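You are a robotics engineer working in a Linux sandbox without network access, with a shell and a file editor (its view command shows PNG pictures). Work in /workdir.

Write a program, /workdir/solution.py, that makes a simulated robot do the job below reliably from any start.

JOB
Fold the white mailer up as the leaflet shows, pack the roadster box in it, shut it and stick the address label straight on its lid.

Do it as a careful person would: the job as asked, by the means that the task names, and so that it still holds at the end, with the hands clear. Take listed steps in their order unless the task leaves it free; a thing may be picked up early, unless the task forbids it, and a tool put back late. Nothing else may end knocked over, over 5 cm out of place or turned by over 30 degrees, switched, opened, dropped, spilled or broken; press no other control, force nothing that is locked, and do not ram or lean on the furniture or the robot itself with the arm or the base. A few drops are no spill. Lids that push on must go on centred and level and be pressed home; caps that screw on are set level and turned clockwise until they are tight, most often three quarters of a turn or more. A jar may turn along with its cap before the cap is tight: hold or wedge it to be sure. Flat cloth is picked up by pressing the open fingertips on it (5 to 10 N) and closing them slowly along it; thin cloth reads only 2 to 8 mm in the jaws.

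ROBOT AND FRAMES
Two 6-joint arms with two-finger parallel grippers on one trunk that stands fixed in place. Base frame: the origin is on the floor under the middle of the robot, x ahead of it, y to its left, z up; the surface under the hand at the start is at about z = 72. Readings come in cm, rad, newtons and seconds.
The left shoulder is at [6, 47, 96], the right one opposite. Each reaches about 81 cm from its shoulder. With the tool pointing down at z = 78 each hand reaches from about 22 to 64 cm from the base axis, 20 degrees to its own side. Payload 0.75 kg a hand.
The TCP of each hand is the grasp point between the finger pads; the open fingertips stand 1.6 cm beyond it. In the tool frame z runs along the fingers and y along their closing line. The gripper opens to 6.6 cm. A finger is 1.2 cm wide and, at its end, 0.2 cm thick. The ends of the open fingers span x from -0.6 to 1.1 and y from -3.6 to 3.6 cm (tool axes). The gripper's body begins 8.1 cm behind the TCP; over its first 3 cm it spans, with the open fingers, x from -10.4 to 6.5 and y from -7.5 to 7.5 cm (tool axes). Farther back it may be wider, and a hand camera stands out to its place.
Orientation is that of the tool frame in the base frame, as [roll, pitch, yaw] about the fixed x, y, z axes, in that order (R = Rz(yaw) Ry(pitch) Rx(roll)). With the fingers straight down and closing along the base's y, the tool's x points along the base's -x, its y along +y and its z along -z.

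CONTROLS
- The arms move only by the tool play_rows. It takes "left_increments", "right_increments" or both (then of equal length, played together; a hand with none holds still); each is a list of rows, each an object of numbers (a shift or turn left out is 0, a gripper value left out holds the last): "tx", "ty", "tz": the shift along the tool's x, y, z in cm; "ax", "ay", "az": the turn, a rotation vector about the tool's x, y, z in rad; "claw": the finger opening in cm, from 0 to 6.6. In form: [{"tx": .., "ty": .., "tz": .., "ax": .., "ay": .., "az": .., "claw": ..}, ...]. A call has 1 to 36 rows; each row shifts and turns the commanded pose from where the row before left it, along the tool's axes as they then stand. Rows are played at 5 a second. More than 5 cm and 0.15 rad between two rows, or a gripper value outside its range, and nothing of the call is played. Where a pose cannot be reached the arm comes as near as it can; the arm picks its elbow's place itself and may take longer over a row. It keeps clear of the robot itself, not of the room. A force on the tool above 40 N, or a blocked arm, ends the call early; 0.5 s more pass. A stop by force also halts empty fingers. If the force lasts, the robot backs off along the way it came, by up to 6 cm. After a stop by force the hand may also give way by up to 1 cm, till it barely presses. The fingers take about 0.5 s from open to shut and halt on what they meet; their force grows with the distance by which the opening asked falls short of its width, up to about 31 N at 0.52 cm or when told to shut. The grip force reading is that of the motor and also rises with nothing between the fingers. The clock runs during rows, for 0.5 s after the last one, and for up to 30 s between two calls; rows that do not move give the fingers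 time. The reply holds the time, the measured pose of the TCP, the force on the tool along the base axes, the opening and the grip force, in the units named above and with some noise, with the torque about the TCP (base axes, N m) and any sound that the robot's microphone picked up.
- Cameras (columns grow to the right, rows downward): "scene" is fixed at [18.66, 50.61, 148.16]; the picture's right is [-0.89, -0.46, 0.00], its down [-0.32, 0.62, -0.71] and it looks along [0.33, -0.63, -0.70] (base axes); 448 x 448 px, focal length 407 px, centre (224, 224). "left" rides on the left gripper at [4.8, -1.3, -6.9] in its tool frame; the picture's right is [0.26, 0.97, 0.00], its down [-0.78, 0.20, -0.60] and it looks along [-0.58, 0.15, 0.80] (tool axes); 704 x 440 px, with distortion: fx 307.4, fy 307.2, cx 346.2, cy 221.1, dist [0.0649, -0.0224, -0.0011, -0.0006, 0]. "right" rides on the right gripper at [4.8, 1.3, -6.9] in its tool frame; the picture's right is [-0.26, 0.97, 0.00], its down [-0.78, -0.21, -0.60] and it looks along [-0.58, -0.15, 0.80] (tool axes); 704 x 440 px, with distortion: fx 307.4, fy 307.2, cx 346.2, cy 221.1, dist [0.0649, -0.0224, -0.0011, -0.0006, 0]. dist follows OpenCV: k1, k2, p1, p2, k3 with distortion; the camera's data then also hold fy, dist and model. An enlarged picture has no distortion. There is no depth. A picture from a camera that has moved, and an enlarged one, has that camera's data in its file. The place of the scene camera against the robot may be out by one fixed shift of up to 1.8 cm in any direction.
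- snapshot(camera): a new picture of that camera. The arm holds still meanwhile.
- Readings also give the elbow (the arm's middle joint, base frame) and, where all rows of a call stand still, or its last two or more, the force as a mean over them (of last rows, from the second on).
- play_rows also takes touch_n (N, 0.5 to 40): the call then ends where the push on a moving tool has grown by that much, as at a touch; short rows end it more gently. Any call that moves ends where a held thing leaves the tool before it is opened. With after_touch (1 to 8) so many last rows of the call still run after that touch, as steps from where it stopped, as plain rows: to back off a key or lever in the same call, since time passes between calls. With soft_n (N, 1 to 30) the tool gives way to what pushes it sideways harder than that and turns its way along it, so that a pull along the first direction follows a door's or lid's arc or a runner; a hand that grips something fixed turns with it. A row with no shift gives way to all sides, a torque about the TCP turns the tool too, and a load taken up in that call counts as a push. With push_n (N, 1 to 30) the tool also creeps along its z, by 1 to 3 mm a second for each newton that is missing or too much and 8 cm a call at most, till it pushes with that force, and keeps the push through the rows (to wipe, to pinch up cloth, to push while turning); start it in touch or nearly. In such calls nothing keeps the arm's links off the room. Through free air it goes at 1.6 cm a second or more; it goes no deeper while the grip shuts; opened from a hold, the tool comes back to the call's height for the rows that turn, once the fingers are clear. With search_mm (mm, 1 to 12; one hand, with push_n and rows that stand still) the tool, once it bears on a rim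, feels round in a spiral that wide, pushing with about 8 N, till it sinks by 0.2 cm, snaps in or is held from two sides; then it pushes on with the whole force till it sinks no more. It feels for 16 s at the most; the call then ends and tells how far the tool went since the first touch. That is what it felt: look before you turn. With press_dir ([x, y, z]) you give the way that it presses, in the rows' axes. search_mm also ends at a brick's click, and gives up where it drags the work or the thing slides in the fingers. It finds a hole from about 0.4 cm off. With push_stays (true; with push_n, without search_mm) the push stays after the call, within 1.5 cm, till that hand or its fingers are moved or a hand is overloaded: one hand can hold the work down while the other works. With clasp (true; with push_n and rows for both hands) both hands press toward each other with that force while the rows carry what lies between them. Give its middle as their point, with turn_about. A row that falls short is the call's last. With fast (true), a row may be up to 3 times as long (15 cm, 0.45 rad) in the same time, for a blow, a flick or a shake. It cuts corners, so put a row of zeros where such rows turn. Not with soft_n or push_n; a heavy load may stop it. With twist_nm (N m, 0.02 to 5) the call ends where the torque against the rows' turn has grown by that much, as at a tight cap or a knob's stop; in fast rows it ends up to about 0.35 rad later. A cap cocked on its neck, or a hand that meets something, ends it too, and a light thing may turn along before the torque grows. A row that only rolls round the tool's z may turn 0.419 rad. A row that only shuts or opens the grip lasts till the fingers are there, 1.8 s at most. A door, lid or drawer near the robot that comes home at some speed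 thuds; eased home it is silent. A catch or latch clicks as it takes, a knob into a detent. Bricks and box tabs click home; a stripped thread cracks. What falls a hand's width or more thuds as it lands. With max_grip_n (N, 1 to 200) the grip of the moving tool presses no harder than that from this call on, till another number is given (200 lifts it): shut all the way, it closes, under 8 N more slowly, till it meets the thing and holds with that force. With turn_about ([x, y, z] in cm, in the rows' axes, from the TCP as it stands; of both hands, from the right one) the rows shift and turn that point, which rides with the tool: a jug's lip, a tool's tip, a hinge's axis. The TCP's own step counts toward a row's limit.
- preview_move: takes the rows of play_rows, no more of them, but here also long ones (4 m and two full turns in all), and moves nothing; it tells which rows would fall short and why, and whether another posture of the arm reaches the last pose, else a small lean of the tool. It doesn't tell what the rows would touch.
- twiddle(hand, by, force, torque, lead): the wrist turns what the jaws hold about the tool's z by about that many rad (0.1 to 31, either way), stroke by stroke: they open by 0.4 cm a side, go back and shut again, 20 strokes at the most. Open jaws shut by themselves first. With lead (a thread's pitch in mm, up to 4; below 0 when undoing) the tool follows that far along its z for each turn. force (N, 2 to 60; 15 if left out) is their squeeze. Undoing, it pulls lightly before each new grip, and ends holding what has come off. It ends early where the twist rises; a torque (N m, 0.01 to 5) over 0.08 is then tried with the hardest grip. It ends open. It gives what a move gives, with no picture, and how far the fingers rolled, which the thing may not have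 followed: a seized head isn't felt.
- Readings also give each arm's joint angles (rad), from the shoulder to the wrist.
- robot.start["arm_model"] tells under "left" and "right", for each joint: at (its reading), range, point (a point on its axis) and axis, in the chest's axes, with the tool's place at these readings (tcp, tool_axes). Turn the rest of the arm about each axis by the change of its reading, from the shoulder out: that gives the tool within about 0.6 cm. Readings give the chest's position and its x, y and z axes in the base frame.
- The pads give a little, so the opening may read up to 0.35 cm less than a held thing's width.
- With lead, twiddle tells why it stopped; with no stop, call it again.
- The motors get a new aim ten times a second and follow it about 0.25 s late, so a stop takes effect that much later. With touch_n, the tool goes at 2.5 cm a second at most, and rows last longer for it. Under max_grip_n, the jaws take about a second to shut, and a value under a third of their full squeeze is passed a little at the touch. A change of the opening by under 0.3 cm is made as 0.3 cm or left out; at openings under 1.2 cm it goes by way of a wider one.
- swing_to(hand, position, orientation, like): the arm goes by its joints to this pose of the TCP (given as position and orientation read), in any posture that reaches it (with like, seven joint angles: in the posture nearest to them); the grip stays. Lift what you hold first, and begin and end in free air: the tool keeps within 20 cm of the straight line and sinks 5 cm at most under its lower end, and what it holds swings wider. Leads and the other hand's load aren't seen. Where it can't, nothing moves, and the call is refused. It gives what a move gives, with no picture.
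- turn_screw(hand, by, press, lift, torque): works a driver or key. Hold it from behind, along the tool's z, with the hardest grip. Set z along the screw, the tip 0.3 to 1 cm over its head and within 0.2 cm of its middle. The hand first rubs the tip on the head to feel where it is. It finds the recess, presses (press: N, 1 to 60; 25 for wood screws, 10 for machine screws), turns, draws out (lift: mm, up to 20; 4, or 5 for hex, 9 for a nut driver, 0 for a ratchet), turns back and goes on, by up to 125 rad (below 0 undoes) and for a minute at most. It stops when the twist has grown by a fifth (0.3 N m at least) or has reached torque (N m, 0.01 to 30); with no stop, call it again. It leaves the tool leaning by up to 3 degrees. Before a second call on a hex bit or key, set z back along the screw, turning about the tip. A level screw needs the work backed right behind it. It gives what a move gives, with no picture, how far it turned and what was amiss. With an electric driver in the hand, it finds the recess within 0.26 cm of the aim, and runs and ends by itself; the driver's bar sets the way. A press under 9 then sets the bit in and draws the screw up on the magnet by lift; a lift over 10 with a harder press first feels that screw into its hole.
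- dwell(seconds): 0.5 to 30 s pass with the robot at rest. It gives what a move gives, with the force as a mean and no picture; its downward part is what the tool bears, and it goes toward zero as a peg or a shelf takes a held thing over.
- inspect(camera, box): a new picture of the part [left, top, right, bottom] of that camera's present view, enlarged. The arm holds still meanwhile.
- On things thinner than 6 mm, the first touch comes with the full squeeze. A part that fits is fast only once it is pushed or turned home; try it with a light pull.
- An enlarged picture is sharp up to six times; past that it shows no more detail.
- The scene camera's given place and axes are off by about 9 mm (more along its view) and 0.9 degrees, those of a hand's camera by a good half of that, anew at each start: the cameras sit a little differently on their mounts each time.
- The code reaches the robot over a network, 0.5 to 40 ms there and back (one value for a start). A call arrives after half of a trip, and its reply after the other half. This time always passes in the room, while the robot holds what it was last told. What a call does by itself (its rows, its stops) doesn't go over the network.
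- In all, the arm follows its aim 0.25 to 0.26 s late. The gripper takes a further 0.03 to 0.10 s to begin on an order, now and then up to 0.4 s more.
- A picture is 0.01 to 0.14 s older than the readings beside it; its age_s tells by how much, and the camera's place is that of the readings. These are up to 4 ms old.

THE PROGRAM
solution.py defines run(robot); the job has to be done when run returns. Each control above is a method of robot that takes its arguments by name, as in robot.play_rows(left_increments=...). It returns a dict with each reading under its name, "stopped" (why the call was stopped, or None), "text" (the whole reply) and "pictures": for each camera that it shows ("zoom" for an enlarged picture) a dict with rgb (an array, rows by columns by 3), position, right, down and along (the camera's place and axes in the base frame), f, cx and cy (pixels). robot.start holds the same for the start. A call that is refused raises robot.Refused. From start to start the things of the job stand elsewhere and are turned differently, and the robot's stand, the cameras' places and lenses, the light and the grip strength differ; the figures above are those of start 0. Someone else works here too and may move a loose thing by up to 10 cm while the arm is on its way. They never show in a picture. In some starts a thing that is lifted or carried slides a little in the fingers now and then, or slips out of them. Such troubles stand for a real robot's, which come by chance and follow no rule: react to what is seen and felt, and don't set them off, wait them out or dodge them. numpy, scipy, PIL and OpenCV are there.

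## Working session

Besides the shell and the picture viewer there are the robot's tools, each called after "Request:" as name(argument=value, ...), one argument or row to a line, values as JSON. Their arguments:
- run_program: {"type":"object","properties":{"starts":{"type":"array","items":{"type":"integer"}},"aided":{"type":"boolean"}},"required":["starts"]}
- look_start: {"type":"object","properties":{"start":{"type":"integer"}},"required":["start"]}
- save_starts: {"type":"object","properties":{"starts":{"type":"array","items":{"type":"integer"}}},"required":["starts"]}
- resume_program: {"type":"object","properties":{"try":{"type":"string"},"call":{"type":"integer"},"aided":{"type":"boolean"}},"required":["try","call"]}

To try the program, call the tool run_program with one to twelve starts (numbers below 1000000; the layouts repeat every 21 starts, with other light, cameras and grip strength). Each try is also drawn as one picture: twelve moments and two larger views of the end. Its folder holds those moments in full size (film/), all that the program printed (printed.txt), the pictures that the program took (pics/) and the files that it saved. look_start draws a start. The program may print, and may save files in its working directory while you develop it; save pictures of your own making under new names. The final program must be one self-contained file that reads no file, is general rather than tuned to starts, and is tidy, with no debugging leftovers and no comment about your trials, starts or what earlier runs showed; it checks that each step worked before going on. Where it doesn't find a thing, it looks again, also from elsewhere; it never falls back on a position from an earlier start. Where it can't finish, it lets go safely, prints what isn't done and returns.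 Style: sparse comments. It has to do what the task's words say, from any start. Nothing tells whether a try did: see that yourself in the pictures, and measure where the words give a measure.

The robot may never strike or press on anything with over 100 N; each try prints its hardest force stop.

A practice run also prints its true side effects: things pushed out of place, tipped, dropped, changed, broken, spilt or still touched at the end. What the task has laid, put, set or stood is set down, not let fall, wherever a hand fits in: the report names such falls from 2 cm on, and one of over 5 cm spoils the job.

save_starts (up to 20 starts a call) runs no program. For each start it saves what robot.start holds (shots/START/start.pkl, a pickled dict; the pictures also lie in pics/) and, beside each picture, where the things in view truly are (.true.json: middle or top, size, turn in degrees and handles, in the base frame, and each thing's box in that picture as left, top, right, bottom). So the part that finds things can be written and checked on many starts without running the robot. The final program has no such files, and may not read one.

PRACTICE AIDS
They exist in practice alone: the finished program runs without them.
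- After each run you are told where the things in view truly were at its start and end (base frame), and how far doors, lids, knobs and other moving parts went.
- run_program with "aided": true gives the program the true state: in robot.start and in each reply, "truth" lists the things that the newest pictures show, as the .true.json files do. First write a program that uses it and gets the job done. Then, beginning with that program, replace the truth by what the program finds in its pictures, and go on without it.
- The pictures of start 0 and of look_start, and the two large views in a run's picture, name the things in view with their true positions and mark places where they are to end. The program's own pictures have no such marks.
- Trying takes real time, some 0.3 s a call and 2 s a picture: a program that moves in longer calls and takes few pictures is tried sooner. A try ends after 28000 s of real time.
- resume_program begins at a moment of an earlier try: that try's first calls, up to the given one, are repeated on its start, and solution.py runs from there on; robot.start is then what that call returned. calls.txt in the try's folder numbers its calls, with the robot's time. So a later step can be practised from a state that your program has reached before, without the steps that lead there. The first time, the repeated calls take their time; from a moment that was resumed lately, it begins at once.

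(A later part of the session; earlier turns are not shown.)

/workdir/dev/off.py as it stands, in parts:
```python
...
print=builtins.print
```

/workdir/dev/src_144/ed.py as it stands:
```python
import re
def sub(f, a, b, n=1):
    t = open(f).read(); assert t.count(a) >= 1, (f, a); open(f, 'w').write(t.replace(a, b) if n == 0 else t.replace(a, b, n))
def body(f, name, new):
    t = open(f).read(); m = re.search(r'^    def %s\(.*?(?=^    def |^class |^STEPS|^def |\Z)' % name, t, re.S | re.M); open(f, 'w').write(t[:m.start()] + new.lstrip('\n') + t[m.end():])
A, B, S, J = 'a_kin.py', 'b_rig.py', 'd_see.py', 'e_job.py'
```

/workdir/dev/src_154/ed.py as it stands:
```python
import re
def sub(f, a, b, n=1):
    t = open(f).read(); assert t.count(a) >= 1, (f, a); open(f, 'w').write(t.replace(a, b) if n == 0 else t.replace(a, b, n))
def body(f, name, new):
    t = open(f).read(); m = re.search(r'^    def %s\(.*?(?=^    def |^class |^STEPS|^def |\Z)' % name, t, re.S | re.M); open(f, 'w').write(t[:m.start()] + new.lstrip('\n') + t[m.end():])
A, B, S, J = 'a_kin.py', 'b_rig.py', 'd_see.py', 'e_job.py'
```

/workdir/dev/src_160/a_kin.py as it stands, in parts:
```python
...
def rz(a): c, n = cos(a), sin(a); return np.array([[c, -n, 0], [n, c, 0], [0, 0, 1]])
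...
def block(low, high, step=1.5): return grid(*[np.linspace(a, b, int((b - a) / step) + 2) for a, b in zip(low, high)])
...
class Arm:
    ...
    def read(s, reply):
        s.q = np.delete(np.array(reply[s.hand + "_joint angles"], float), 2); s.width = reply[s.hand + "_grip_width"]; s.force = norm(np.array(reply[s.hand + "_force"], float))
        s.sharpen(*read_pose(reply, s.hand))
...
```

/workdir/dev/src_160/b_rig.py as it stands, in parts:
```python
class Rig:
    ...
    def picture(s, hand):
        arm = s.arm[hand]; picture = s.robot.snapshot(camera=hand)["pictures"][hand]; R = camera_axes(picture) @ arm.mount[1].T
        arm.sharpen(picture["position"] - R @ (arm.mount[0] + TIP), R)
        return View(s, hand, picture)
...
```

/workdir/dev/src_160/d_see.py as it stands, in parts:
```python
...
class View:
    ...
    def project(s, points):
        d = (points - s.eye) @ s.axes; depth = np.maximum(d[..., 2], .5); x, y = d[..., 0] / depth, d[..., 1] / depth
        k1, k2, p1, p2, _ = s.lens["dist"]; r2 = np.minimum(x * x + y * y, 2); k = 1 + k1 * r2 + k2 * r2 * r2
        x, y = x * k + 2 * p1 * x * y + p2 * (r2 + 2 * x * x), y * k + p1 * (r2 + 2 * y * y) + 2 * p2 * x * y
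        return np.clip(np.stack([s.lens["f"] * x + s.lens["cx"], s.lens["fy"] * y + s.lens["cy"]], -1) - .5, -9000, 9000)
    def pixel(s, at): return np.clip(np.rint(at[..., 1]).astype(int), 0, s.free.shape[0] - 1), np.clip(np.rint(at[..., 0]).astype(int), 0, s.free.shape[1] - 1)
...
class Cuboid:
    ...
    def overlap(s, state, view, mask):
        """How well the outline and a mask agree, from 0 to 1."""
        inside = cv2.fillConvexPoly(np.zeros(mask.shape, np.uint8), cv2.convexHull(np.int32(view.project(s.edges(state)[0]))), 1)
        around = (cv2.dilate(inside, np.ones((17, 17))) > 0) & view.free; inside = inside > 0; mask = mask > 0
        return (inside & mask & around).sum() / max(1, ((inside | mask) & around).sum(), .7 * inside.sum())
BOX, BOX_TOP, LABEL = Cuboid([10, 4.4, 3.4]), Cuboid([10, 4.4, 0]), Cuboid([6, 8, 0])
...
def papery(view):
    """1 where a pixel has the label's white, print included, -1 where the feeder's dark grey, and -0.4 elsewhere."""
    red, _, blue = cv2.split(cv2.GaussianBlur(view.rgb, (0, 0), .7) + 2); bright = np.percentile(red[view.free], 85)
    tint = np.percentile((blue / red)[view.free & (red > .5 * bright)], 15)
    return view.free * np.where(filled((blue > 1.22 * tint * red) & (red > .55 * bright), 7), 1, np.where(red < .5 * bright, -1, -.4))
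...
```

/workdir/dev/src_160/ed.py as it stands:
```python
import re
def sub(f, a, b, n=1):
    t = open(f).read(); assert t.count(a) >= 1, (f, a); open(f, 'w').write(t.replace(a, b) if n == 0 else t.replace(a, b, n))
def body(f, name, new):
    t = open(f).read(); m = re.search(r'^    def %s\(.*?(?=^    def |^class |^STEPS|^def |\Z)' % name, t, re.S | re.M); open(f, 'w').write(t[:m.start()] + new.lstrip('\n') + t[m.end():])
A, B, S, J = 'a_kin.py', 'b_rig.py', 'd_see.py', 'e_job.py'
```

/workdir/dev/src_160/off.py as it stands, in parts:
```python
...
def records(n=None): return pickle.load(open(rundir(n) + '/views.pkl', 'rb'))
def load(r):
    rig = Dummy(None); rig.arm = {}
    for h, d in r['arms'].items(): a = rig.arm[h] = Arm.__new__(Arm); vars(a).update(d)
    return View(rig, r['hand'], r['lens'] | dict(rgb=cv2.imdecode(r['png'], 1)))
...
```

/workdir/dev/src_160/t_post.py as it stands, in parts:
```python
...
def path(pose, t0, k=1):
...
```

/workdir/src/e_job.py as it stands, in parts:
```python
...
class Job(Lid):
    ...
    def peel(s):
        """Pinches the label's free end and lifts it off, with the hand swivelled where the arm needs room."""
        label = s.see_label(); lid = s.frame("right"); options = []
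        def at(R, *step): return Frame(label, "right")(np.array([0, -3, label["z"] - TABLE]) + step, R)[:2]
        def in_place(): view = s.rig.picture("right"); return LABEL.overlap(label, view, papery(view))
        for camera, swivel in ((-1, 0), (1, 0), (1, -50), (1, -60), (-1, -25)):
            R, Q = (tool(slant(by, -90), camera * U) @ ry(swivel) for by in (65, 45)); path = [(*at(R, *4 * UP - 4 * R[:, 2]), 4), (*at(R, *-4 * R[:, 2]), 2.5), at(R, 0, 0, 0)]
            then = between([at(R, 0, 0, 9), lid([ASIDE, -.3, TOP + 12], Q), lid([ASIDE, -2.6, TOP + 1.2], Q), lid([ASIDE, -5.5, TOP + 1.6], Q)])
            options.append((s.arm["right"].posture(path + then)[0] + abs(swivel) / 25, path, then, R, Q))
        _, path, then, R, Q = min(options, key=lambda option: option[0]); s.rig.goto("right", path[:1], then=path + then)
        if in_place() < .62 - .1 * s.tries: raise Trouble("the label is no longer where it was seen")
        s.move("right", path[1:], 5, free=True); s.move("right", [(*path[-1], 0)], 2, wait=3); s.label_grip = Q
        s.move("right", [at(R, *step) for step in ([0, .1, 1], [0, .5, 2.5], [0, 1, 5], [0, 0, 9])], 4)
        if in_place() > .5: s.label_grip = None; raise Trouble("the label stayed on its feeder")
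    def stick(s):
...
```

View /workdir/v/b.png

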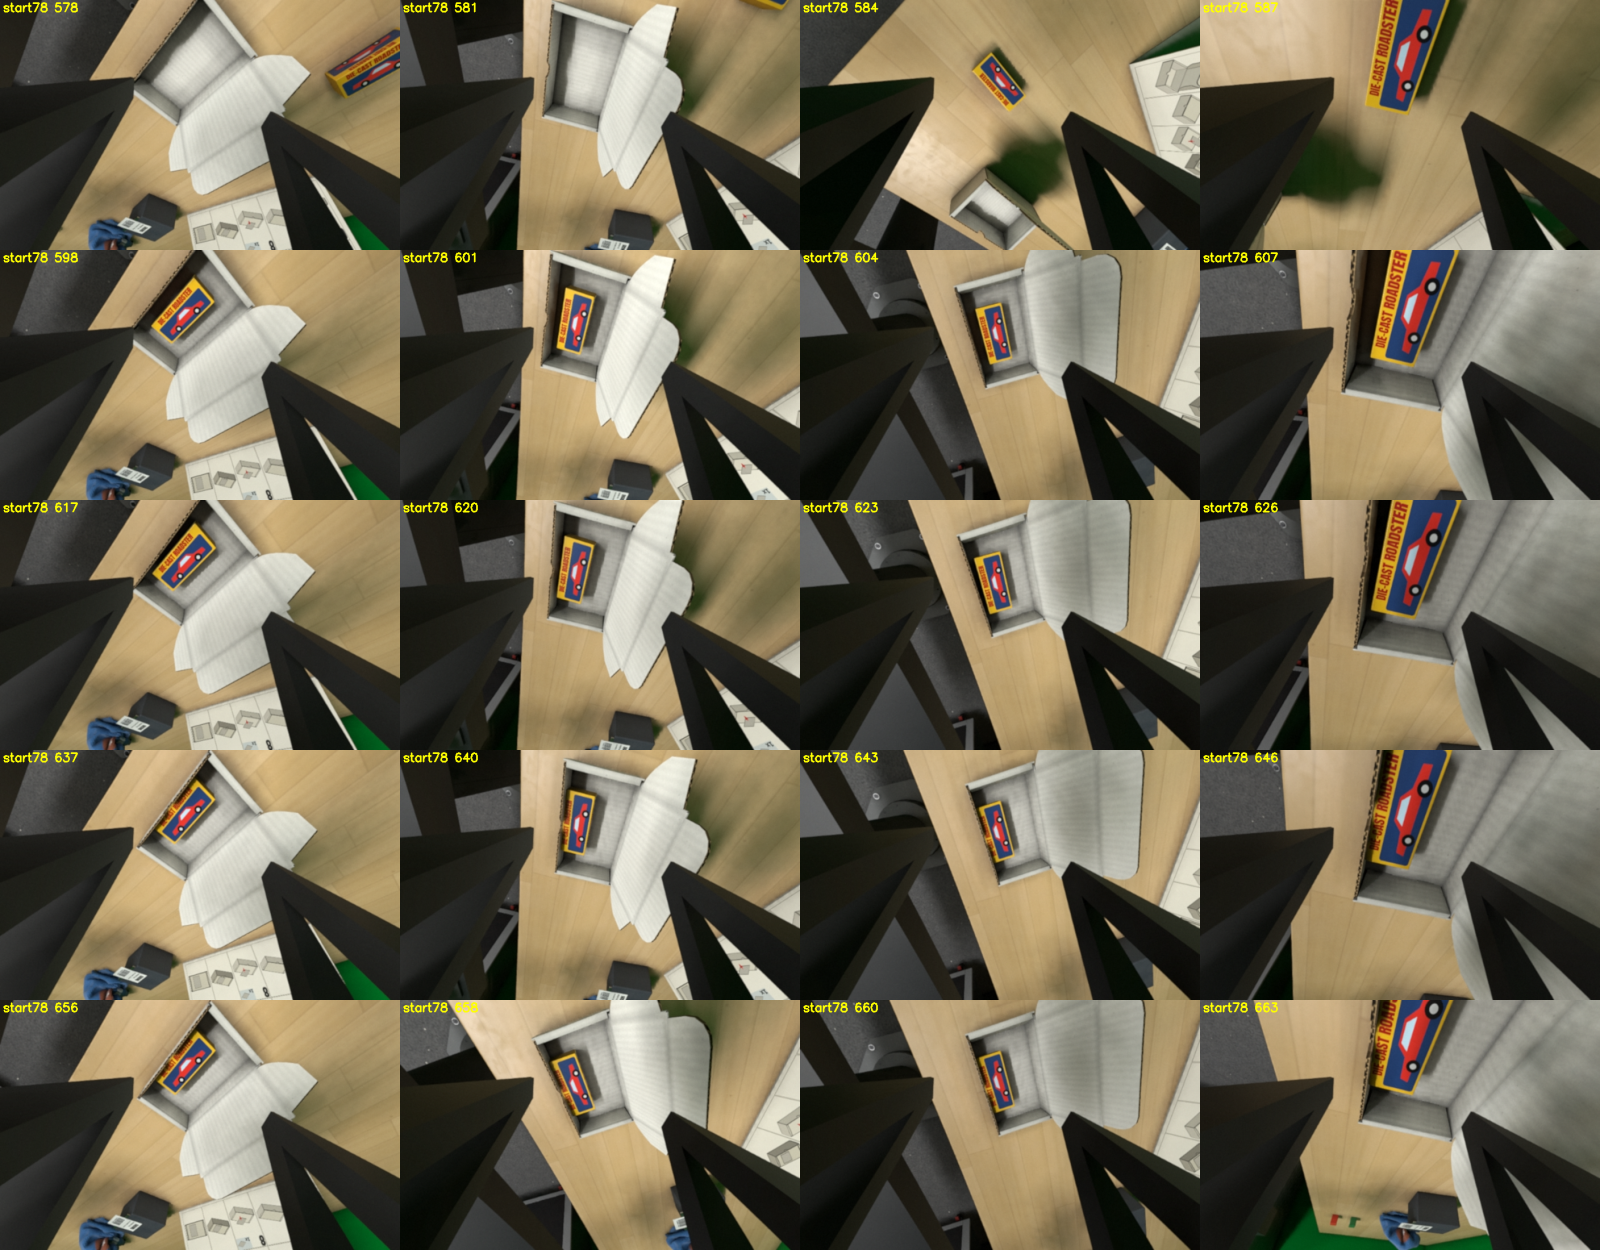

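View /workdir/v/c.png

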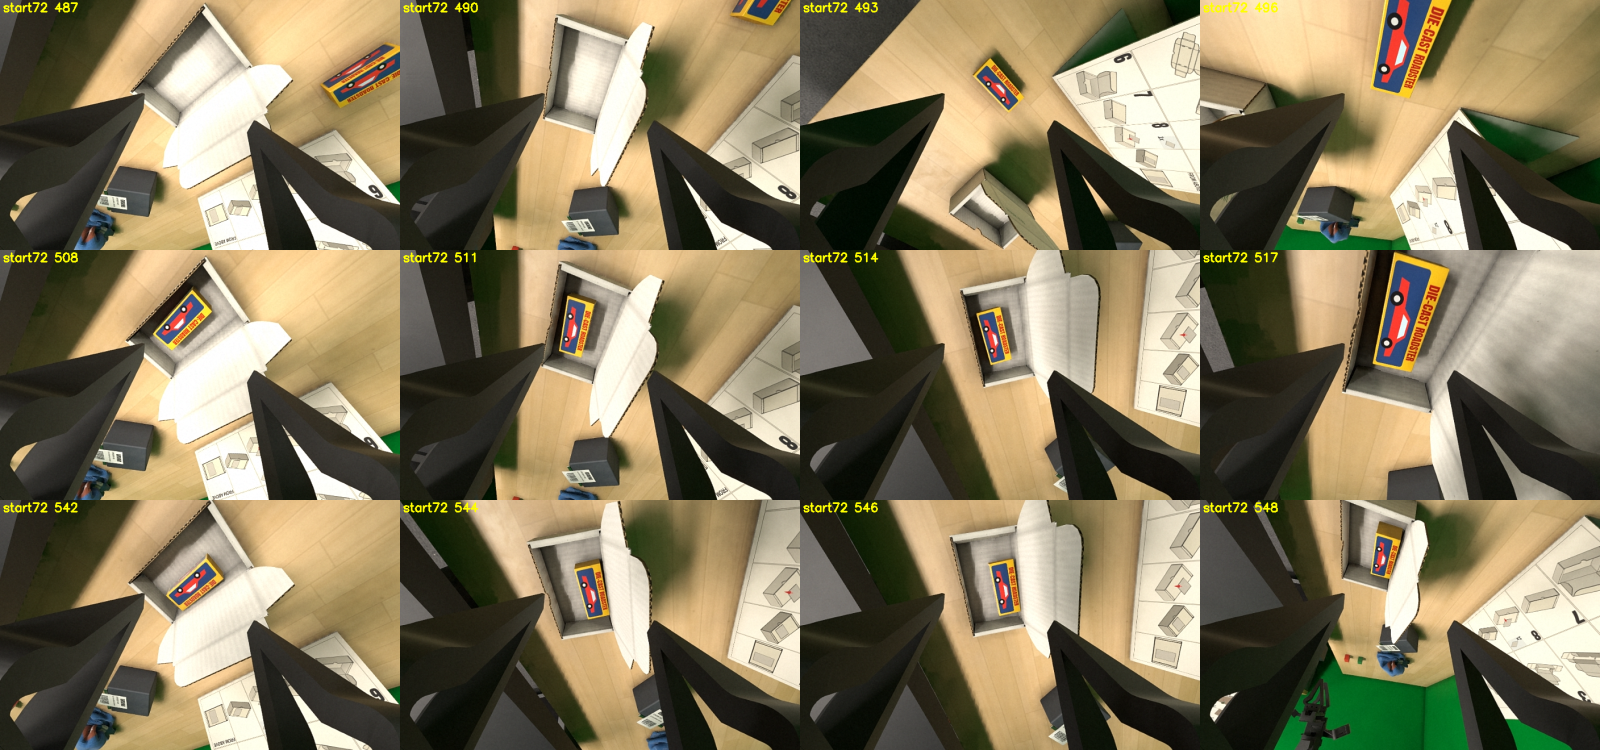

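View /workdir/v/a.png

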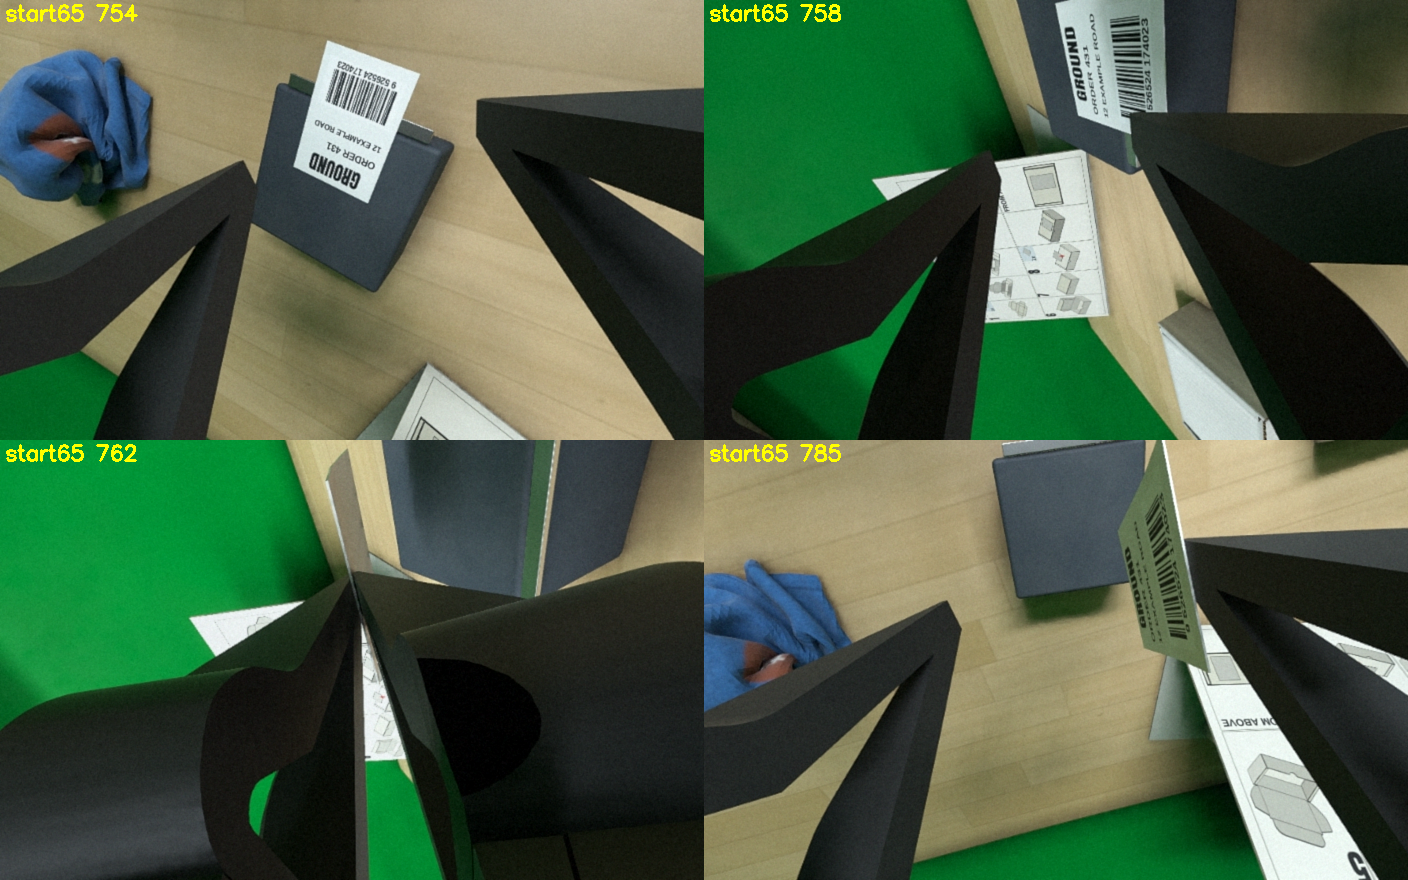

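```bash
cd /workdir/src; cat d_see.py; cat c_card.py
```

```text
"#Seeing"
DIRECTIONS = 12
class View:
    """A hand camera's picture with its place, what the robot hides in it, and its edges by direction."""
    def __init__(s, rig, hand, picture):
        s.arm = rig.arm[hand]; s.q = s.arm.q; s.lens = picture; s.eye, s.axes = s.arm.camera(s.q)
        s.rgb = picture["rgb"].astype(np.float32); hidden = np.zeros(s.rgb.shape[:2], np.uint8); other = rig.arm[OTHER[hand]]
        for part in s.arm.parts(s.q, s.arm.width)[:2] + other.parts(other.q, other.width):
            part = part[(part - s.eye) @ s.axes[:, 2] > 1.5]
            if len(part): cv2.fillConvexPoly(hidden, cv2.convexHull(np.int32(s.project(part))), 1)
        hidden[:1] = hidden[-1:] = hidden[:, :1] = hidden[:, -1:] = 1
        s.free = cv2.distanceTransform(1 - hidden, cv2.DIST_L2, 3) > 7
        light = cv2.GaussianBlur(np.log(s.rgb + 15), (0, 0), .7); light = 2 * light - light.mean(2, keepdims=True)
        x, y = np.meshgrid(*[np.arange(-5., 6)] * 2); edges = []; mean = np.full((1, 3), 1 / 3)
        for a in np.arange(DIRECTIONS) * 180 / DIRECTIONS:
            line = np.exp(-(x * cos(a) + y * sin(a)) ** 2 / .5 - (y * cos(a) - x * sin(a)) ** 2 / 18); line[line < .05] = 0
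            smooth = cv2.filter2D(light, -1, line / line.sum()); sobel = np.outer([1, 2, 1], [-1, 0, 1]) / 8
            across, along = [cv2.sqrt(cv2.transform(cv2.filter2D(smooth, -1, sobel * cos(b) + sobel.T * sin(b)) ** 2, mean)) for b in (a, a + 90)]
            edge = np.maximum(0, across - along / 2); edges.append(np.maximum(0, edge - .6 * cv2.blur(edge, (13, 13))))
        s.edges = np.array(edges); s.supports = {}
    def project(s, points):
        d = (points - s.eye) @ s.axes; depth = np.maximum(d[..., 2], .5); x, y = d[..., 0] / depth, d[..., 1] / depth
        k1, k2, p1, p2, _ = s.lens["dist"]; r2 = np.minimum(x * x + y * y, 2); k = 1 + k1 * r2 + k2 * r2 * r2
        x, y = x * k + 2 * p1 * x * y + p2 * (r2 + 2 * x * x), y * k + p1 * (r2 + 2 * y * y) + 2 * p2 * x * y
        return np.clip(np.stack([s.lens["f"] * x + s.lens["cx"], s.lens["fy"] * y + s.lens["cy"]], -1) - .5, -9000, 9000)
    def pixel(s, at): return np.clip(np.rint(at[..., 1]).astype(int), 0, s.free.shape[0] - 1), np.clip(np.rint(at[..., 0]).astype(int), 0, s.free.shape[1] - 1)
    def trace(s, points, tangents):
        """Where bits of edge lie in the picture, their normals, direction bins and lengths in pixels."""
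        at = s.project(points); step = s.project(points + tangents / 2) - s.project(points - tangents / 2); length = norm(step) + 1e-9
        bins = np.rint(np.arctan2(step[..., 0], -step[..., 1]) / np.pi * DIRECTIONS).astype(int) % DIRECTIONS
        return at, step[..., ::-1] * [-1, 1] / length[..., None], bins, np.minimum(length, 8) * s.free[s.pixel(at)]
    def support(s, slack):
        """How much more of an edge there is within so many pixels than chance would give."""
        if slack not in s.supports:
            disc = cv2.getStructuringElement(cv2.MORPH_ELLIPSE, (2 * slack + 1,) * 2)
            near = [cv2.GaussianBlur(cv2.dilate(e ** 2 / (e ** 2 + .025 ** 2), disc), (0, 0), .4 + slack / 2) for e in s.edges]
            s.supports[slack] = np.array([n - .25 - .5 * cv2.blur(n, (41, 41)) for n in near])
        return s.supports[slack]
    def snap(s, points, tangents, weights, reach):
        """The likeliest edge across each bit of edge: its place, the normal and a weight."""
        at, normals, bins, lengths = s.trace(points, tangents); offsets = np.arange(-2 * reach, 2 * reach + .1, .5); each = np.arange(len(at))
        line = at[:, None] + offsets[:, None] * normals[:, None]
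        found = map_coordinates(s.edges, [bins[:, None] + 0 * offsets, line[..., 1], line[..., 0]], order=1) * s.free[s.pixel(line)]
        before, here, after = found[:, :-2], found[:, 1:-1], found[:, 2:]
        merit = here / (here + .04) * (here >= before) * (here > after) * np.exp(-(offsets[1:-1] / reach) ** 2 / 2); best = merit.argmax(1)
        before, here, after = before[each, best], here[each, best], after[each, best]
        offset = offsets[best + 1] + np.clip((after - before) / (2 * here - before - after + 1e-9), -1, 1) / 4
        return at + offset[:, None] * normals, normals, weights * lengths / 8 * (merit.max(1) > 0) * here ** 2 / (here ** 2 + .025 ** 2)
    def paleness(s):
        """1 where a lit pixel has the colour of card, -1 where that of the table, 0 where it cannot be told."""
        rgb = cv2.GaussianBlur(s.rgb, (0, 0), 1.2) + 5; blue = np.log(rgb[..., 2] / rgb[..., 0])
        lit = s.free & (rgb[..., 0] > .5 * np.percentile(rgb[s.free, 0], 85)); wood, card = np.percentile(blue[lit], [7, 93])
        return lit * np.clip(5 * (blue - (wood + card) / 2) / max(.3, card - wood), -1, 1)
    def border(s, image, points, tangents, reach):
        """Like snap, for where an image turns from 1 inside an outline to -1 outside."""
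        at, normals, _, lengths = s.trace(points, tangents); offsets = np.arange(-reach, reach + 1)
        total = np.cumsum(image[s.pixel(at[:, None] + offsets[:, None] * normals[:, None])], 1); peak = total.max(1)
        return at + (offsets[total.argmax(1), None] + .5) * normals, normals, lengths / 8 * np.clip(np.minimum(peak, peak - total[:, -1]) / 5 - .4, 0, 1)
    def flatten(s, image, z, xs, ys):
        """An image of the picture's size laid on a level plane; 0 where the plane is not seen."""
        at = s.project(grid(xs, ys, [z])).reshape(len(xs), len(ys), 2)
        return np.float32((image * s.free)[s.pixel(at)])
def outline_bits(outline, step=.5):
    """The middles of short bits of an outline, and the bits as vectors."""
    corners = np.c_[outline, np.zeros(len(outline))]; middles, bits = [], []
    for a, b in zip(corners, np.roll(corners, -1, 0)):
        count = max(1, round(norm(b - a) / step)); middles += [a + (b - a) * (k + .5) / count for k in range(count)]; bits += [(b - a) / count] * count
    return np.array(middles), np.array(bits)
class Mailer:
    """The mailer's edges for a state, which holds x, y and yaw and the angle of each crease."""
    def __init__(s):
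        s.bits = {}
        for name, (_, _, _, outline) in PANELS.items():
            points, bits = outline_bits(outline); outward = np.cross(unit(bits), UP)
            if name == "base":
                for u, v in grid([-8.08, 8.08], [-2.65, 2.65]):
                    slot, across = outline_bits(np.array([(-.23, -1.05), (-.23, 1.05), (.23, 1.05), (.23, -1.05)]) + [u, v])
                    points, bits, outward = np.r_[points, slot], np.r_[bits, across], np.r_[outward, np.cross(unit(across), UP)]
            crease = np.full(len(points), "", object)
            for other in PANELS:
                if other != name and (PANELS[other][0] == name or PANELS[name][0] == other):
                    crease[within(other, points + .08 * outward)] = other if PANELS[other][0] == name else name
            s.bits[name] = np.r_[points, points + CARD * UP], np.r_[bits, bits], np.r_[outward, outward], np.r_[crease, crease]
    def frames(s, state):
        Z = rz(state["yaw"])
        return {name: (Z @ R, Z @ t + [state["x"], state["y"], TABLE]) for name, (R, t) in placed(state).items()}
    def edges(s, state):
        frames = s.frames(state)
        return np.vstack([s.bits[name][0] @ R.T + t for name, (R, t) in frames.items()]), np.vstack([s.bits[name][1] @ R.T for name, (R, _) in frames.items()])
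    def shown(s, state, eye):
        """How surely each bit of edge shows from there."""
        frames = s.frames(state); weights = []; owners = []
        for name, (R, t) in frames.items():
            points, _, outward, crease = s.bits[name]; toward = unit(R.T @ (eye - t) - points)
            facing = toward[:, 2] * np.sign(points[:, 2] - CARD / 2) > 0; rim = (toward * outward).sum(1) > .15
            weight = np.where(facing, 1, .5 * rim)
            for other in set(crease) - {""}: weight[crease == other] *= np.clip((abs(state[other]) - 20) / 80, 0, .6)
            weights.append(weight); owners += [name] * len(points)
        weights = np.concatenate(weights); live = np.flatnonzero(weights); points = s.edges(state)[0][live]; owners = np.array(owners)[live]
        for name, (R, t) in frames.items():
            local = (points - t) @ R; ray = unit(R.T @ (eye - t) - local)
            for face in (0, CARD):
                far = (face - local[:, 2]) / (ray[:, 2] + 1e-9); behind = np.flatnonzero((far > .25) & (owners != name))
                weights[live[behind[within(name, local[behind] + far[behind, None] * ray[behind])]]] = 0
        return weights
MAILER = Mailer()
def evidence(shape, state, views, slack=1):
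    """The length of edges that the pictures bear out, less what they don't, and the whole length in view."""
    points, tangents = shape.edges(state); total = whole = 0
    for view in views:
        at, _, bins, lengths = view.trace(points, tangents); lengths = lengths * shape.shown(state, view.eye)
        total += lengths @ view.support(slack)[(bins, *view.pixel(at))]; whole += lengths.sum()
    return total, whole
def slide_over(shape, state, views, reach, turn, step, slack):
    """The place and yaw near the state's that the pictures bear out best."""
    shifts = grid(*[np.arange(-reach, reach + .01, step)] * 2, [0]); weights = [shape.shown(state, view.eye) for view in views]; best = -np.inf, state
    for yaw in state["yaw"] + np.linspace(-turn, turn, 2 * int(turn / step / 5) + 1):
        points, tangents = shape.edges(state | dict(yaw=yaw)); total = 0
        for view, weight in zip(views, weights):
            some = np.flatnonzero(weight)[::2]; _, _, bins, lengths = view.trace(points[some], tangents[some])
            pixel = view.pixel(view.project(points[some] + shifts[:, None]))
            total = total + (view.support(slack)[(bins, *pixel)] * view.free[pixel]) @ (weight[some] * np.where(lengths > 0, lengths, 4))
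        x, y, _ = shifts[total.argmax()]
        if total.max() > best[0]: best = total.max(), state | dict(x=state["x"] + x, y=state["y"] + y, yaw=yaw)
    return best[1]
def refine(shape, state, doubts, views, reaches=(4, 3, 2, 1.5, 1.5), masks=None):
    """Fits a state to the edges nearby, or to the borders of masks; doubts tells how far off each part may be."""
    names = list(doubts); scale = np.array(list(doubts.values()), float); first = np.array([state[name] for name in names]); state = dict(state)
    for reach in reaches:
        points, tangents = shape.edges(state); nudged = np.array([shape.edges(state | {name: state[name] + .01 * doubts[name]})[0] for name in names]); terms = []
        for k, view in enumerate(views):
            weights = shape.shown(state, view.eye); live = weights > 0; at = view.project(points[live])
            goal, normals, weights = view.border(masks[k], points[live], tangents[live], reach) if masks else view.snap(points[live], tangents[live], weights[live], reach)
            terms.append((((view.project(nudged[:, live]) - at) * normals).sum(2).T / .01, ((goal - at) * normals).sum(1), weights))
        slopes, misses, weights = map(np.concatenate, zip(*terms)); off = ([state[name] for name in names] - first) / scale; step = 0 * off
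        for _ in range(4):
            trust = weights / (1 + (2 * (misses - slopes @ step) / reach) ** 2) / 4
            step = np.linalg.solve(slopes.T * trust @ slopes + np.eye(len(names)), slopes.T @ (trust * misses) - off)
        state.update(zip(names, first + (off + step) * scale))
    return state
RESTS = dict(front=(0, 96), back=(0, 96), lid=(-27, 93), flap=(-6, 96), ear=(-27, 96), wing=(-6, 108), outer=(0, 90), top=(0, 96), inner=(0, 99))
def scan(state, name, views):
    """The angle of one crease that the pictures bear out best."""
    least, most = RESTS[name.split()[-1]]
    return state | {name: max(np.arange(least, most + 1, 3.), key=lambda a: evidence(MAILER, state | {name: a}, views, 2)[0] - min(10, .4 * abs(a - state[name])))}
def fit_mailer(state, views, unsure, others, reach):
    """The state that the pictures show, and the share of its edges that they bear out.

    unsure names the creases that may stand anyhow; others lists sets of angles that are worth a try.
    """
    doubts = dict(x=.5, y=.5, yaw=2) | dict.fromkeys(CREASES, 2)
    if reach > 4: state = slide_over(MAILER, state, views, reach, 40, 1, 7)
    for _ in range(3):
        before = state; state = slide_over(MAILER, state, views, min(reach, 2.4), 3 * min(reach, 2.4), .3, 2)
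        state = refine(MAILER, state, dict(x=.3, y=.3, yaw=1), views, (3, 2))
        state = max([state | other for other in ({}, *others)], key=lambda option: evidence(MAILER, option, views, 3)[0])
        for name in unsure: state = scan(state, name, views)
        if all(abs(state[name] - before[name]) < 10 for name in unsure): break
    state = refine(MAILER, state, doubts | dict.fromkeys(unsure, 4), views); total, whole = evidence(MAILER, state, views)
    return state, total / max(whole, 300)
def best_match(score, xs, ys, patches, yaws):
    """Where weighted outlines fit a score map best, as the share of a perfect fit and the pose."""
    step = xs[1] - xs[0]; half = int(max(norm(np.array(outline)).max() + rim for outline, rim, _ in patches) / step) + 1; best = -1, None
    for yaw in yaws:
        pattern = np.zeros((2 * half + 1,) * 2, np.float32)
        for outline, rim, weight in patches:
            corners = [np.int32(np.rint(((np.array(outline) @ rz(yaw)[:2, :2].T)[:, ::-1] / step + half) * 16))]
            cv2.fillPoly(pattern, corners, weight, shift=4)
            if rim: cv2.polylines(pattern, corners, True, weight, int(2 * rim / step), shift=4)
        fit = cv2.filter2D(score, -1, pattern, borderType=cv2.BORDER_CONSTANT) / np.abs(pattern).sum(); i, j = np.unravel_index(fit.argmax(), fit.shape)
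        if fit[i, j] > best[0]: best = fit[i, j], dict(x=xs[i], y=ys[j], yaw=yaw)
    return best
FLAT = dict.fromkeys(CREASES, 0.)
def find_blank(view):
    xs, ys = np.arange(8, 68, .4), np.arange(-55, 45, .4); outlines = [panel[3] for panel in PANELS.values()]
    patches = [(outline, 2.5, -2) for outline in outlines] + [(outline, 0, 1) for outline in outlines]
    share, pose = best_match(view.flatten(view.paleness(), TABLE, xs, ys), xs, ys, patches, range(-180, 180, 4))
    return FLAT | pose if share > .25 else None
def sight_blank(view, state):
    """Works out the camera's place in the flat blank's axes from the picture; None if the blank isn't there."""
    points, tangents = MAILER.edges(state); live = MAILER.shown(state, view.eye) > .9; points, tangents = points[live], tangents[live]; pale = view.paleness()
    def misses(change):
        view.eye, view.axes = eye + change[:3], rot(change[3:]) @ axes
        return ((view.project(points) - goal) * normals).sum(1)
    for reach in (50, 50, 35, 25, 15, 10, 4, 3, 2, 1.5, 1.5):
        goal, normals, weights = view.border(pale, points, tangents, reach) if reach > 5 else view.snap(points, tangents, 1, reach)
        eye, axes = view.eye, view.axes; change = np.zeros(6)
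        first = misses(change); slopes = np.column_stack([(misses(nudge) - first) / 1e-4 for nudge in 1e-4 * np.eye(6)])
        for _ in range(5):
            trust = weights / (1 + (3 * (first + slopes @ change) / reach) ** 2); certainty = slopes.T * trust @ slopes + np.diag([1, 1, 1, 900, 900, 900]) * reach
            change = -np.linalg.solve(certainty, slopes.T @ (trust * first))
        good = (np.abs(misses(change)) < 1.2) & (weights > .1)
    if good.sum() < max(70, .6 * (view.trace(points, tangents)[3] > 0).sum()): return None
    Z = rz(state["yaw"]); both = np.kron(np.eye(2), Z)
    spread = both.T @ np.linalg.inv(certainty) @ both * 2 + np.diag([.05, .05, .05, .002, .002, .002]) ** 2
    return view.arm, view.q, Z.T @ (view.eye - [state["x"], state["y"], TABLE]), Z.T @ view.axes, np.linalg.inv(np.linalg.cholesky(spread))
ERROR_SIZES = np.r_[np.radians([2, 2, 2, 4, 3, 3]), [.6] * 3, np.radians([.6] * 3), [.35] * 3, np.radians([.6] * 3)]
def calibrate(arms, layouts):
    """Fits the arms' errors and the blank's poses to the sightings; layouts pairs each pose with those made of it."""
    def misses(x):
        for arm, errors in zip(arms, x[:36].reshape(2, 18)): arm.errors = errors * ERROR_SIZES
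        out = [x[:36] / 2]
        for (px, py, yaw), (_, sightings) in zip(x[36:].reshape(-1, 3), layouts):
            for arm, q, eye, axes, whiten in sightings:
                p, R = arm.camera(q); miss = whiten @ np.r_[rz(-yaw) @ (p - [px, py, TABLE]) - eye, cv2.Rodrigues(rz(-yaw) @ R @ axes.T)[0][:, 0]]
                out.append(miss / (1 + miss @ miss / 30) ** .25)
        return np.concatenate(out)
    x = np.concatenate([arm.errors / ERROR_SIZES for arm in arms] + [[state[k] for k in ("x", "y", "yaw")] for state, _ in layouts])
    x = least_squares(misses, x, ftol=1e-5).x; left = misses(x)[36:]
    for pose, (state, _) in zip(x[36:].reshape(-1, 3), layouts): state.update(zip(("x", "y", "yaw"), pose))
    for arm in arms: arm.goal = arm.pose(arm.wanted)
    left = norm(left.reshape(-1, 6))
    if left.max() < 8: return left
    sightings, k = [(sightings, k) for _, sightings in layouts for k in range(len(sightings))][left.argmax()]; del sightings[k]
    return calibrate(arms, layouts)
class Cuboid:
    """The outline of a box whose state holds x, y, yaw and the height z of its middle."""
    def __init__(s, size):
        s.half = np.array(size) / 2; bits = []
        for axis, side in grid([0, 1, 2], [-1, 1]):
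            axes = np.roll(np.eye(3), -axis - 1, 0) * [[1], [side], [side]]; a, b, c = np.abs(axes) @ s.half
            if not a * b: continue
            points, along = outline_bits([(-a, -b), (a, -b), (a, b), (-a, b)], .25)
            bits.append(np.stack([points + c * UP, along, 0 * along + UP, np.cross(unit(along), UP)]) @ axes)
        s.points, s.along, s.faces, s.beside = np.concatenate(bits, 1)
    def frame(s, state): return rz(state["yaw"]), np.array([state[k] for k in "xyz"])
    def edges(s, state):
        R, t = s.frame(state)
        return s.points @ R.T + t, s.along @ R.T
    def shown(s, state, eye):
        R, t = s.frame(state); toward = R.T @ (eye - t) - s.points
        return 1. * ((toward * s.faces).sum(1) > 0) * (((toward * s.beside).sum(1) < 0) | (s.half[2] == 0))
    def overlap(s, state, view, mask):
        """How well the outline and a mask agree, from 0 to 1."""
        inside = cv2.fillConvexPoly(np.zeros(mask.shape, np.uint8), cv2.convexHull(np.int32(view.project(s.edges(state)[0]))), 1)
        around = (cv2.dilate(inside, np.ones((17, 17))) > 0) & view.free; inside = inside > 0; mask = mask > 0
        return (inside & mask & around).sum() / max(1, ((inside | mask) & around).sum(), .7 * inside.sum())
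BOX, BOX_TOP, LABEL = Cuboid([10, 4.4, 3.4]), Cuboid([10, 4.4, 0]), Cuboid([6, 8, 0])
def rectangle(u, v, far=None): return [(-u, -v), (u, -v), (u, far or v), (-u, far or v)]
def filled(mask, gap):
    mask = cv2.morphologyEx(np.uint8(mask), cv2.MORPH_CLOSE, cv2.getStructuringElement(cv2.MORPH_ELLIPSE, (gap, gap)))
    for contour in cv2.findContours(mask, cv2.RETR_LIST, cv2.CHAIN_APPROX_SIMPLE)[0]:
        if cv2.contourArea(contour, True) > 0 and cv2.contourArea(contour) < 900: cv2.drawContours(mask, [contour], 0, 1, -1)
    return mask
def gaudy(view):
    """1 where a pixel has the box's yellow, red or blue, and -1 elsewhere."""
    red, green, blue = cv2.split(cv2.GaussianBlur(view.rgb, (0, 0), .8) + 2)
    return view.free * (2. * filled(((blue < .33 * red) | (green < .5 * red) | (blue > 1.5 * red + 5)) & (green < 1.05 * np.maximum(red, blue)), 5) - 1)
def find_box(view):
    """The box's sides show their colours in some lights only, so its top alone is tried too."""
    xs, ys = np.arange(15, 68, .4), np.arange(-30, 52, .4); mask = gaudy(view); fits = []
    _, pose = best_match(view.flatten(mask, TABLE + 3.4, xs, ys), xs, ys, [(rectangle(6, 3.4), 1.5, -.5), (rectangle(6, 3.4), 0, 0), (rectangle(5, 2.2), 0, 1)], range(0, 180, 10))
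    for shape in (BOX, BOX_TOP):
        state = refine(shape, pose | dict(z=TABLE + 3.4 - shape.half[2]), dict(x=2, y=2, yaw=20), [view], (25, 20, 12, 8, 6), [mask])
        fits.append((shape.overlap(state, view, mask), state))
    share, state = max(fits, key=lambda fit: fit[0])
    return state if share > .7 else None
def papery(view):
    """1 where a pixel has the label's white, print included, -1 where the feeder's dark grey, and -0.4 elsewhere."""
    red, _, blue = cv2.split(cv2.GaussianBlur(view.rgb, (0, 0), .7) + 2); bright = np.percentile(red[view.free], 85)
    tint = np.percentile((blue / red)[view.free & (red > .5 * bright)], 15)
    return view.free * np.where(filled((blue > 1.22 * tint * red) & (red > .55 * bright), 7), 1, np.where(red < .5 * bright, -1, -.4))
def find_label(view, z=TABLE + 7.5):
    xs, ys = np.arange(20, 72, .3), np.arange(-66, -10, .3); mask = papery(view)
    _, pose = best_match(view.flatten(mask, z, xs, ys), xs, ys, [(rectangle(4.8, 1.8, 9), 0, -1), (rectangle(3, 4), .6, -.5), (rectangle(3, 4), 0, 1)], range(-180, 180, 6))
    state = refine(LABEL, pose | dict(z=z), dict(x=2, y=2, yaw=15), [view], (15, 10, 8, 6), [mask])
    return state if LABEL.overlap(state, view, mask) > .75 else None
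def inky(view):
    """1 where a pixel lies in black print, and -1 where it is blank."""
    grey = view.rgb.max(2); blank = cv2.morphologyEx(grey, cv2.MORPH_CLOSE, np.ones((25, 25)))
    return np.clip(13 * (1 - cv2.blur(grey / (blank + 1), (5, 5))) - 1.8, -1, 1)
def find_print(view, lid, z):
    """How well the label's barcode and heading are matched on the lid, and where."""
    xs, ys = lid["x"] + np.arange(-4.6, 4.6, .15), lid["y"] + np.arange(-7.2, 7.2, .15)
    patches = [(rectangle(3, 4), 0, -.6), (rectangle(2.2, -.1, 2.1), 0, 0), (rectangle(2, 3.2, -.9), 0, 1), (rectangle(2, -2.2, 3.4), 0, 1)]
    return best_match(view.flatten(inky(view), z, xs, ys), xs, ys, patches, lid["yaw"] + np.arange(-30, 31, 2))

"#The mailer, in its own axes: u along its length, v toward the lid, and up"
CARD = .28
def symmetric(half): return half + [(-u, v) for u, v in half[::-1]]
def cut_blank():
    """Each panel's parent, a point on its crease, the crease's direction and the outline."""
    panels = {"base": (None, ZERO, U, symmetric([(8.83, -5.26), (8.83, 5.26)])),
              "front": ("base", -5.26 * V, -U, symmetric([(0, -8.92), (.54, -9.06), (.93, -9.46), (1.08, -10), (8.5, -10), (8.5, -5.26)])[:-1]),
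              "back": ("base", 5.26 * V, U, symmetric([(8.5, 5.26), (8.5, 10.07)])),
              "lid": ("back", 10.07 * V, U, symmetric([(7.71, 10.07), (7.71, 20.22)])),
              "flap": ("lid", 20.22 * V, U, symmetric([(7.18, 20.22), (7.18, 22.3), (6.9, 23.32), (6.1, 24.05), (5.1, 24.3)]))}
    for hand, side in SIDE.items():
        for name, parent, outline in (
                ("front ear", "front", [(8.5, -9.8), (10.8, -9.62), (13.17, -8.17), (13.17, -5.87), (12.75, -5.5), (8.5, -5.5)]),
                ("back ear", "back", [(8.5, 5.5), (12.75, 5.5), (13.17, 5.87), (13.17, 8.17), (10.8, 9.6), (8.5, 9.78)]),
                ("wing", "lid", [(7.71, 10.26), (8.55, 10.48), (9.28, 11.02), (9.93, 11.82), (11.48, 14.6), (11.48, 18.13), (7.71, 19.47)]),
                ("outer", "base", [(8.83, -5.3), (13.63, -5.3), (13.63, 5.3), (8.83, 5.3)]),
                ("top", hand + " outer", [(13.63, -4.9), (14.31, -4.9), (14.31, 4.9), (13.63, 4.9)]),
                ("inner", hand + " top", [(14.31, -4.9), (18.68, -4.6), (18.68, 4.6), (14.31, 4.9)])):
            panels[f"{hand} {name}"] = parent, side * outline[0][0] * U, -side * V, [(side * u, v) for u, v in outline[::side]]
    return panels
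PANELS = cut_blank()
CREASES = list(PANELS)[1:]
def placed(folds):
    """Each panel's turn and shift from the flat blank."""
    out = {"base": (np.eye(3), ZERO)}
    for name in CREASES:
        parent, at, axis, _ = PANELS[name]; R, t = out[parent]; hinge = at + UP * CARD / 2; Q = rot(axis * np.radians(folds.get(name, 0)))
        out[name] = R @ Q, R @ (hinge - Q @ hinge) + t
    return out
def spot(folds, name, u, v, z=0):
    R, t = placed(folds)[name]
    return R @ [u, v, z] + t
def within(name, points):
    outline = np.array(PANELS[name][3]); along = np.roll(outline, -1, 0) - outline
    if name == "front": return (np.abs(points[:, :2] - [0, -7.63]) < [8.5, 2.37]).all(1)
    return (along[:, 0] * (points[:, 1:2] - outline[:, 1]) >= along[:, 1] * (points[:, :1] - outline[:, 0])).all(1)
def tip_at(p, R, opening, side):
    """Where the middle between the tips has to be for the finger on that side to have its tip at p."""
    return np.array(p, float) - R[:, 1] * np.sign(R[:, 1] @ side) * opening / 2
def against(folds, name, u, v, R, opening=0, side=None, depth=4):
    """Where the tool has to be for a finger to bear on a panel's outer face with its tip over (u, v)."""
    Q, t = placed(folds)[name]; middle = ZERO if side is None else tip_at(ZERO, R, opening, side)
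    fingers = np.vstack([finger(k, opening, depth) for k in ((-1, 1) if side is None else [np.sign(R[:, 1] @ side)])])
    points = (fingers @ R.T + middle) @ Q + [u, v, 0]
    return Q @ [u, v, -max(points[within(name, points), 2], default=0)] + t + middle
class Frame:
    """Turns waypoints from a thing's axes into the robot's; for the left hand they are mirrored."""
    def __init__(s, pose, hand):
        s.R = rz(pose["yaw"]) @ np.diag([SIDE[hand], 1, 1]); s.t = np.array([pose["x"], pose["y"], TABLE]); s.flip = np.diag([1, SIDE[hand], 1])
    def __call__(s, p, R=None, claw=None, force=ZERO): return s.R @ p + s.t, None if R is None else s.R @ R @ s.flip, claw, s.R @ force
    def local(s, p): return s.R.T @ (p - s.t)
```

```bash
cd /workdir/src; python3 - <<'P'
exec(open('ed.py').read())
sub(S,'def inky(view):','''def whiteness(view, label):
    """How bright it is where the label's far half lies on the feeder; 0 where that is not in view."""
    points = block([-2.5, 0, 0], [2.5, 3.5, 0], .3) @ rz(label["yaw"]).T + [label[k] for k in "xyz"]
    return np.percentile((view.rgb.min(2) * view.free)[view.pixel(view.project(points))], 70)
def inky(view):''')
sub(J,'''        def in_place(): view = s.rig.picture("right"); return LABEL.overlap(label, view, papery(view))
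''','')
sub(J,'''        if in_place() < .62 - .1 * s.tries: raise''','''        view = s.rig.picture("right"); white = max(100, whiteness(view, label))
        if LABEL.overlap(label, view, papery(view)) < .62 - .1 * s.tries: raise''')
sub(J,'''if in_place() > .5: s.label_grip''','''if whiteness(s.rig.picture("right"), label) > .85 * white: s.label_grip''')
P
python3 - <<'P'
exec(open('/workdir/src/off.py').read())
for d in sorted(glob.glob('/workdir/runs/1[456][04]_start*')):
    run=os.path.basename(d)
    try: A=records(run)
    except Exception: continue
    R=[r for r in A if r['stage']=='stick' and r['hand']=='right']
    if len(R)<2: continue
    L=[r['T']['address label'] for r in A if r['n']<=R[-2]['n'] and 'address label' in r['T']][-1]; off=R[-1]['offset'][0]
    lab=dict(x=L['centre'][0]+off[0],y=L['centre'][1]+off[1],z=L['centre'][2],yaw=L['yaw'])
    V_=[load(r) for r in R[-2:]]
    print(run,[round(whiteness(v,lab)) for v in V_],[round(LABEL.overlap(lab,v,papery(v)),2) for v in V_], end=' | ')
im=np.array(Image.open('/workdir/runs/162_start65/pics/762_right.png')); print(im[40,470],im[100,500]); im=np.array(Image.open('/workdir/runs/162_start65/pics/758_right.png')); print(im[20,400])
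P
```

```text
144_start0 [183, 48] [np.float64(0.76), np.float64(0.02)] | 144_start11 [197, 43] [np.float64(0.75), np.float64(0.01)] | 144_start17 [216, 56] [np.float64(0.93), np.float64(0.0)] | 144_start18 [170, 41] [np.float64(0.93), np.float64(0.01)] | 144_start19 [0, 0] [np.float64(0.89), np.float64(0.0)] | 144_start2 [206, 46] [np.float64(0.84), np.float64(0.02)] | 144_start4 [160, 29] [np.float64(0.47), np.float64(0.02)] | 144_start5 [180, 32] [np.float64(0.82), np.float64(0.01)] | 144_start6 [142, 23] [np.float64(0.86), np.float64(0.01)] | 144_start7 [0, 0] [np.float64(0.86), np.float64(0.0)] | 144_start9 [231, 64] [np.float64(0.76), np.float64(0.0)] | 154_start22 [208, 51] [np.float64(0.78), np.float64(0.02)] | 154_start25 [175, 31] [np.float64(0.65), np.float64(0.03)] | 154_start29 [204, 44] [np.float64(0.9), np.float64(0.01)] | 154_start31 [185, 46] [np.float64(0.79), np.float64(0.02)] | 154_start33 [0, 0] [np.float64(0.81), np.float64(0.0)] | 154_start34 [0, 0] [np.float64(0.62), np.float64(0.0)] | 154_start35 [231, 52] [np.float64(0.73), np.float64(0.0)] | 154_start36 [176, 54] [np.float64(0.89), np.float64(0.02)] | 154_start38 [210, 58] [np.float64(0.96), np.float64(0.0)] | 160_start42 [149, 35] [np.float64(0.8), np.float64(0.01)] | 160_start44 [181, 37] [np.float64(0.9), np.float64(0.02)] | 160_start45 [215, 60] [np.float64(0.89), np.float64(0.01)] | 160_start47 [167, 44] [np.float64(0.85), np.float64(0.03)] | 160_start48 [189, 36] [np.float64(0.76), np.float64(0.01)] | 160_start49 [64, 0] [np.float64(0.74), np.float64(0.0)] | 160_start51 [255, 71] [np.float64(0.81), np.float64(0.0)] | 160_start53 [189, 41] [np.float64(0.67), np.float64(0.01)] | 160_start58 [158, 30] [np.float64(0.81), np.float64(0.02)] | 160_start60 [197, 36] [np.float64(0.94), np.float64(0.02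)] | 160_start61 [0, 0] [np.float64(0.86), np.float64(0.0)] | [49 63 66] [66 77 82]
[150 169 164]
```

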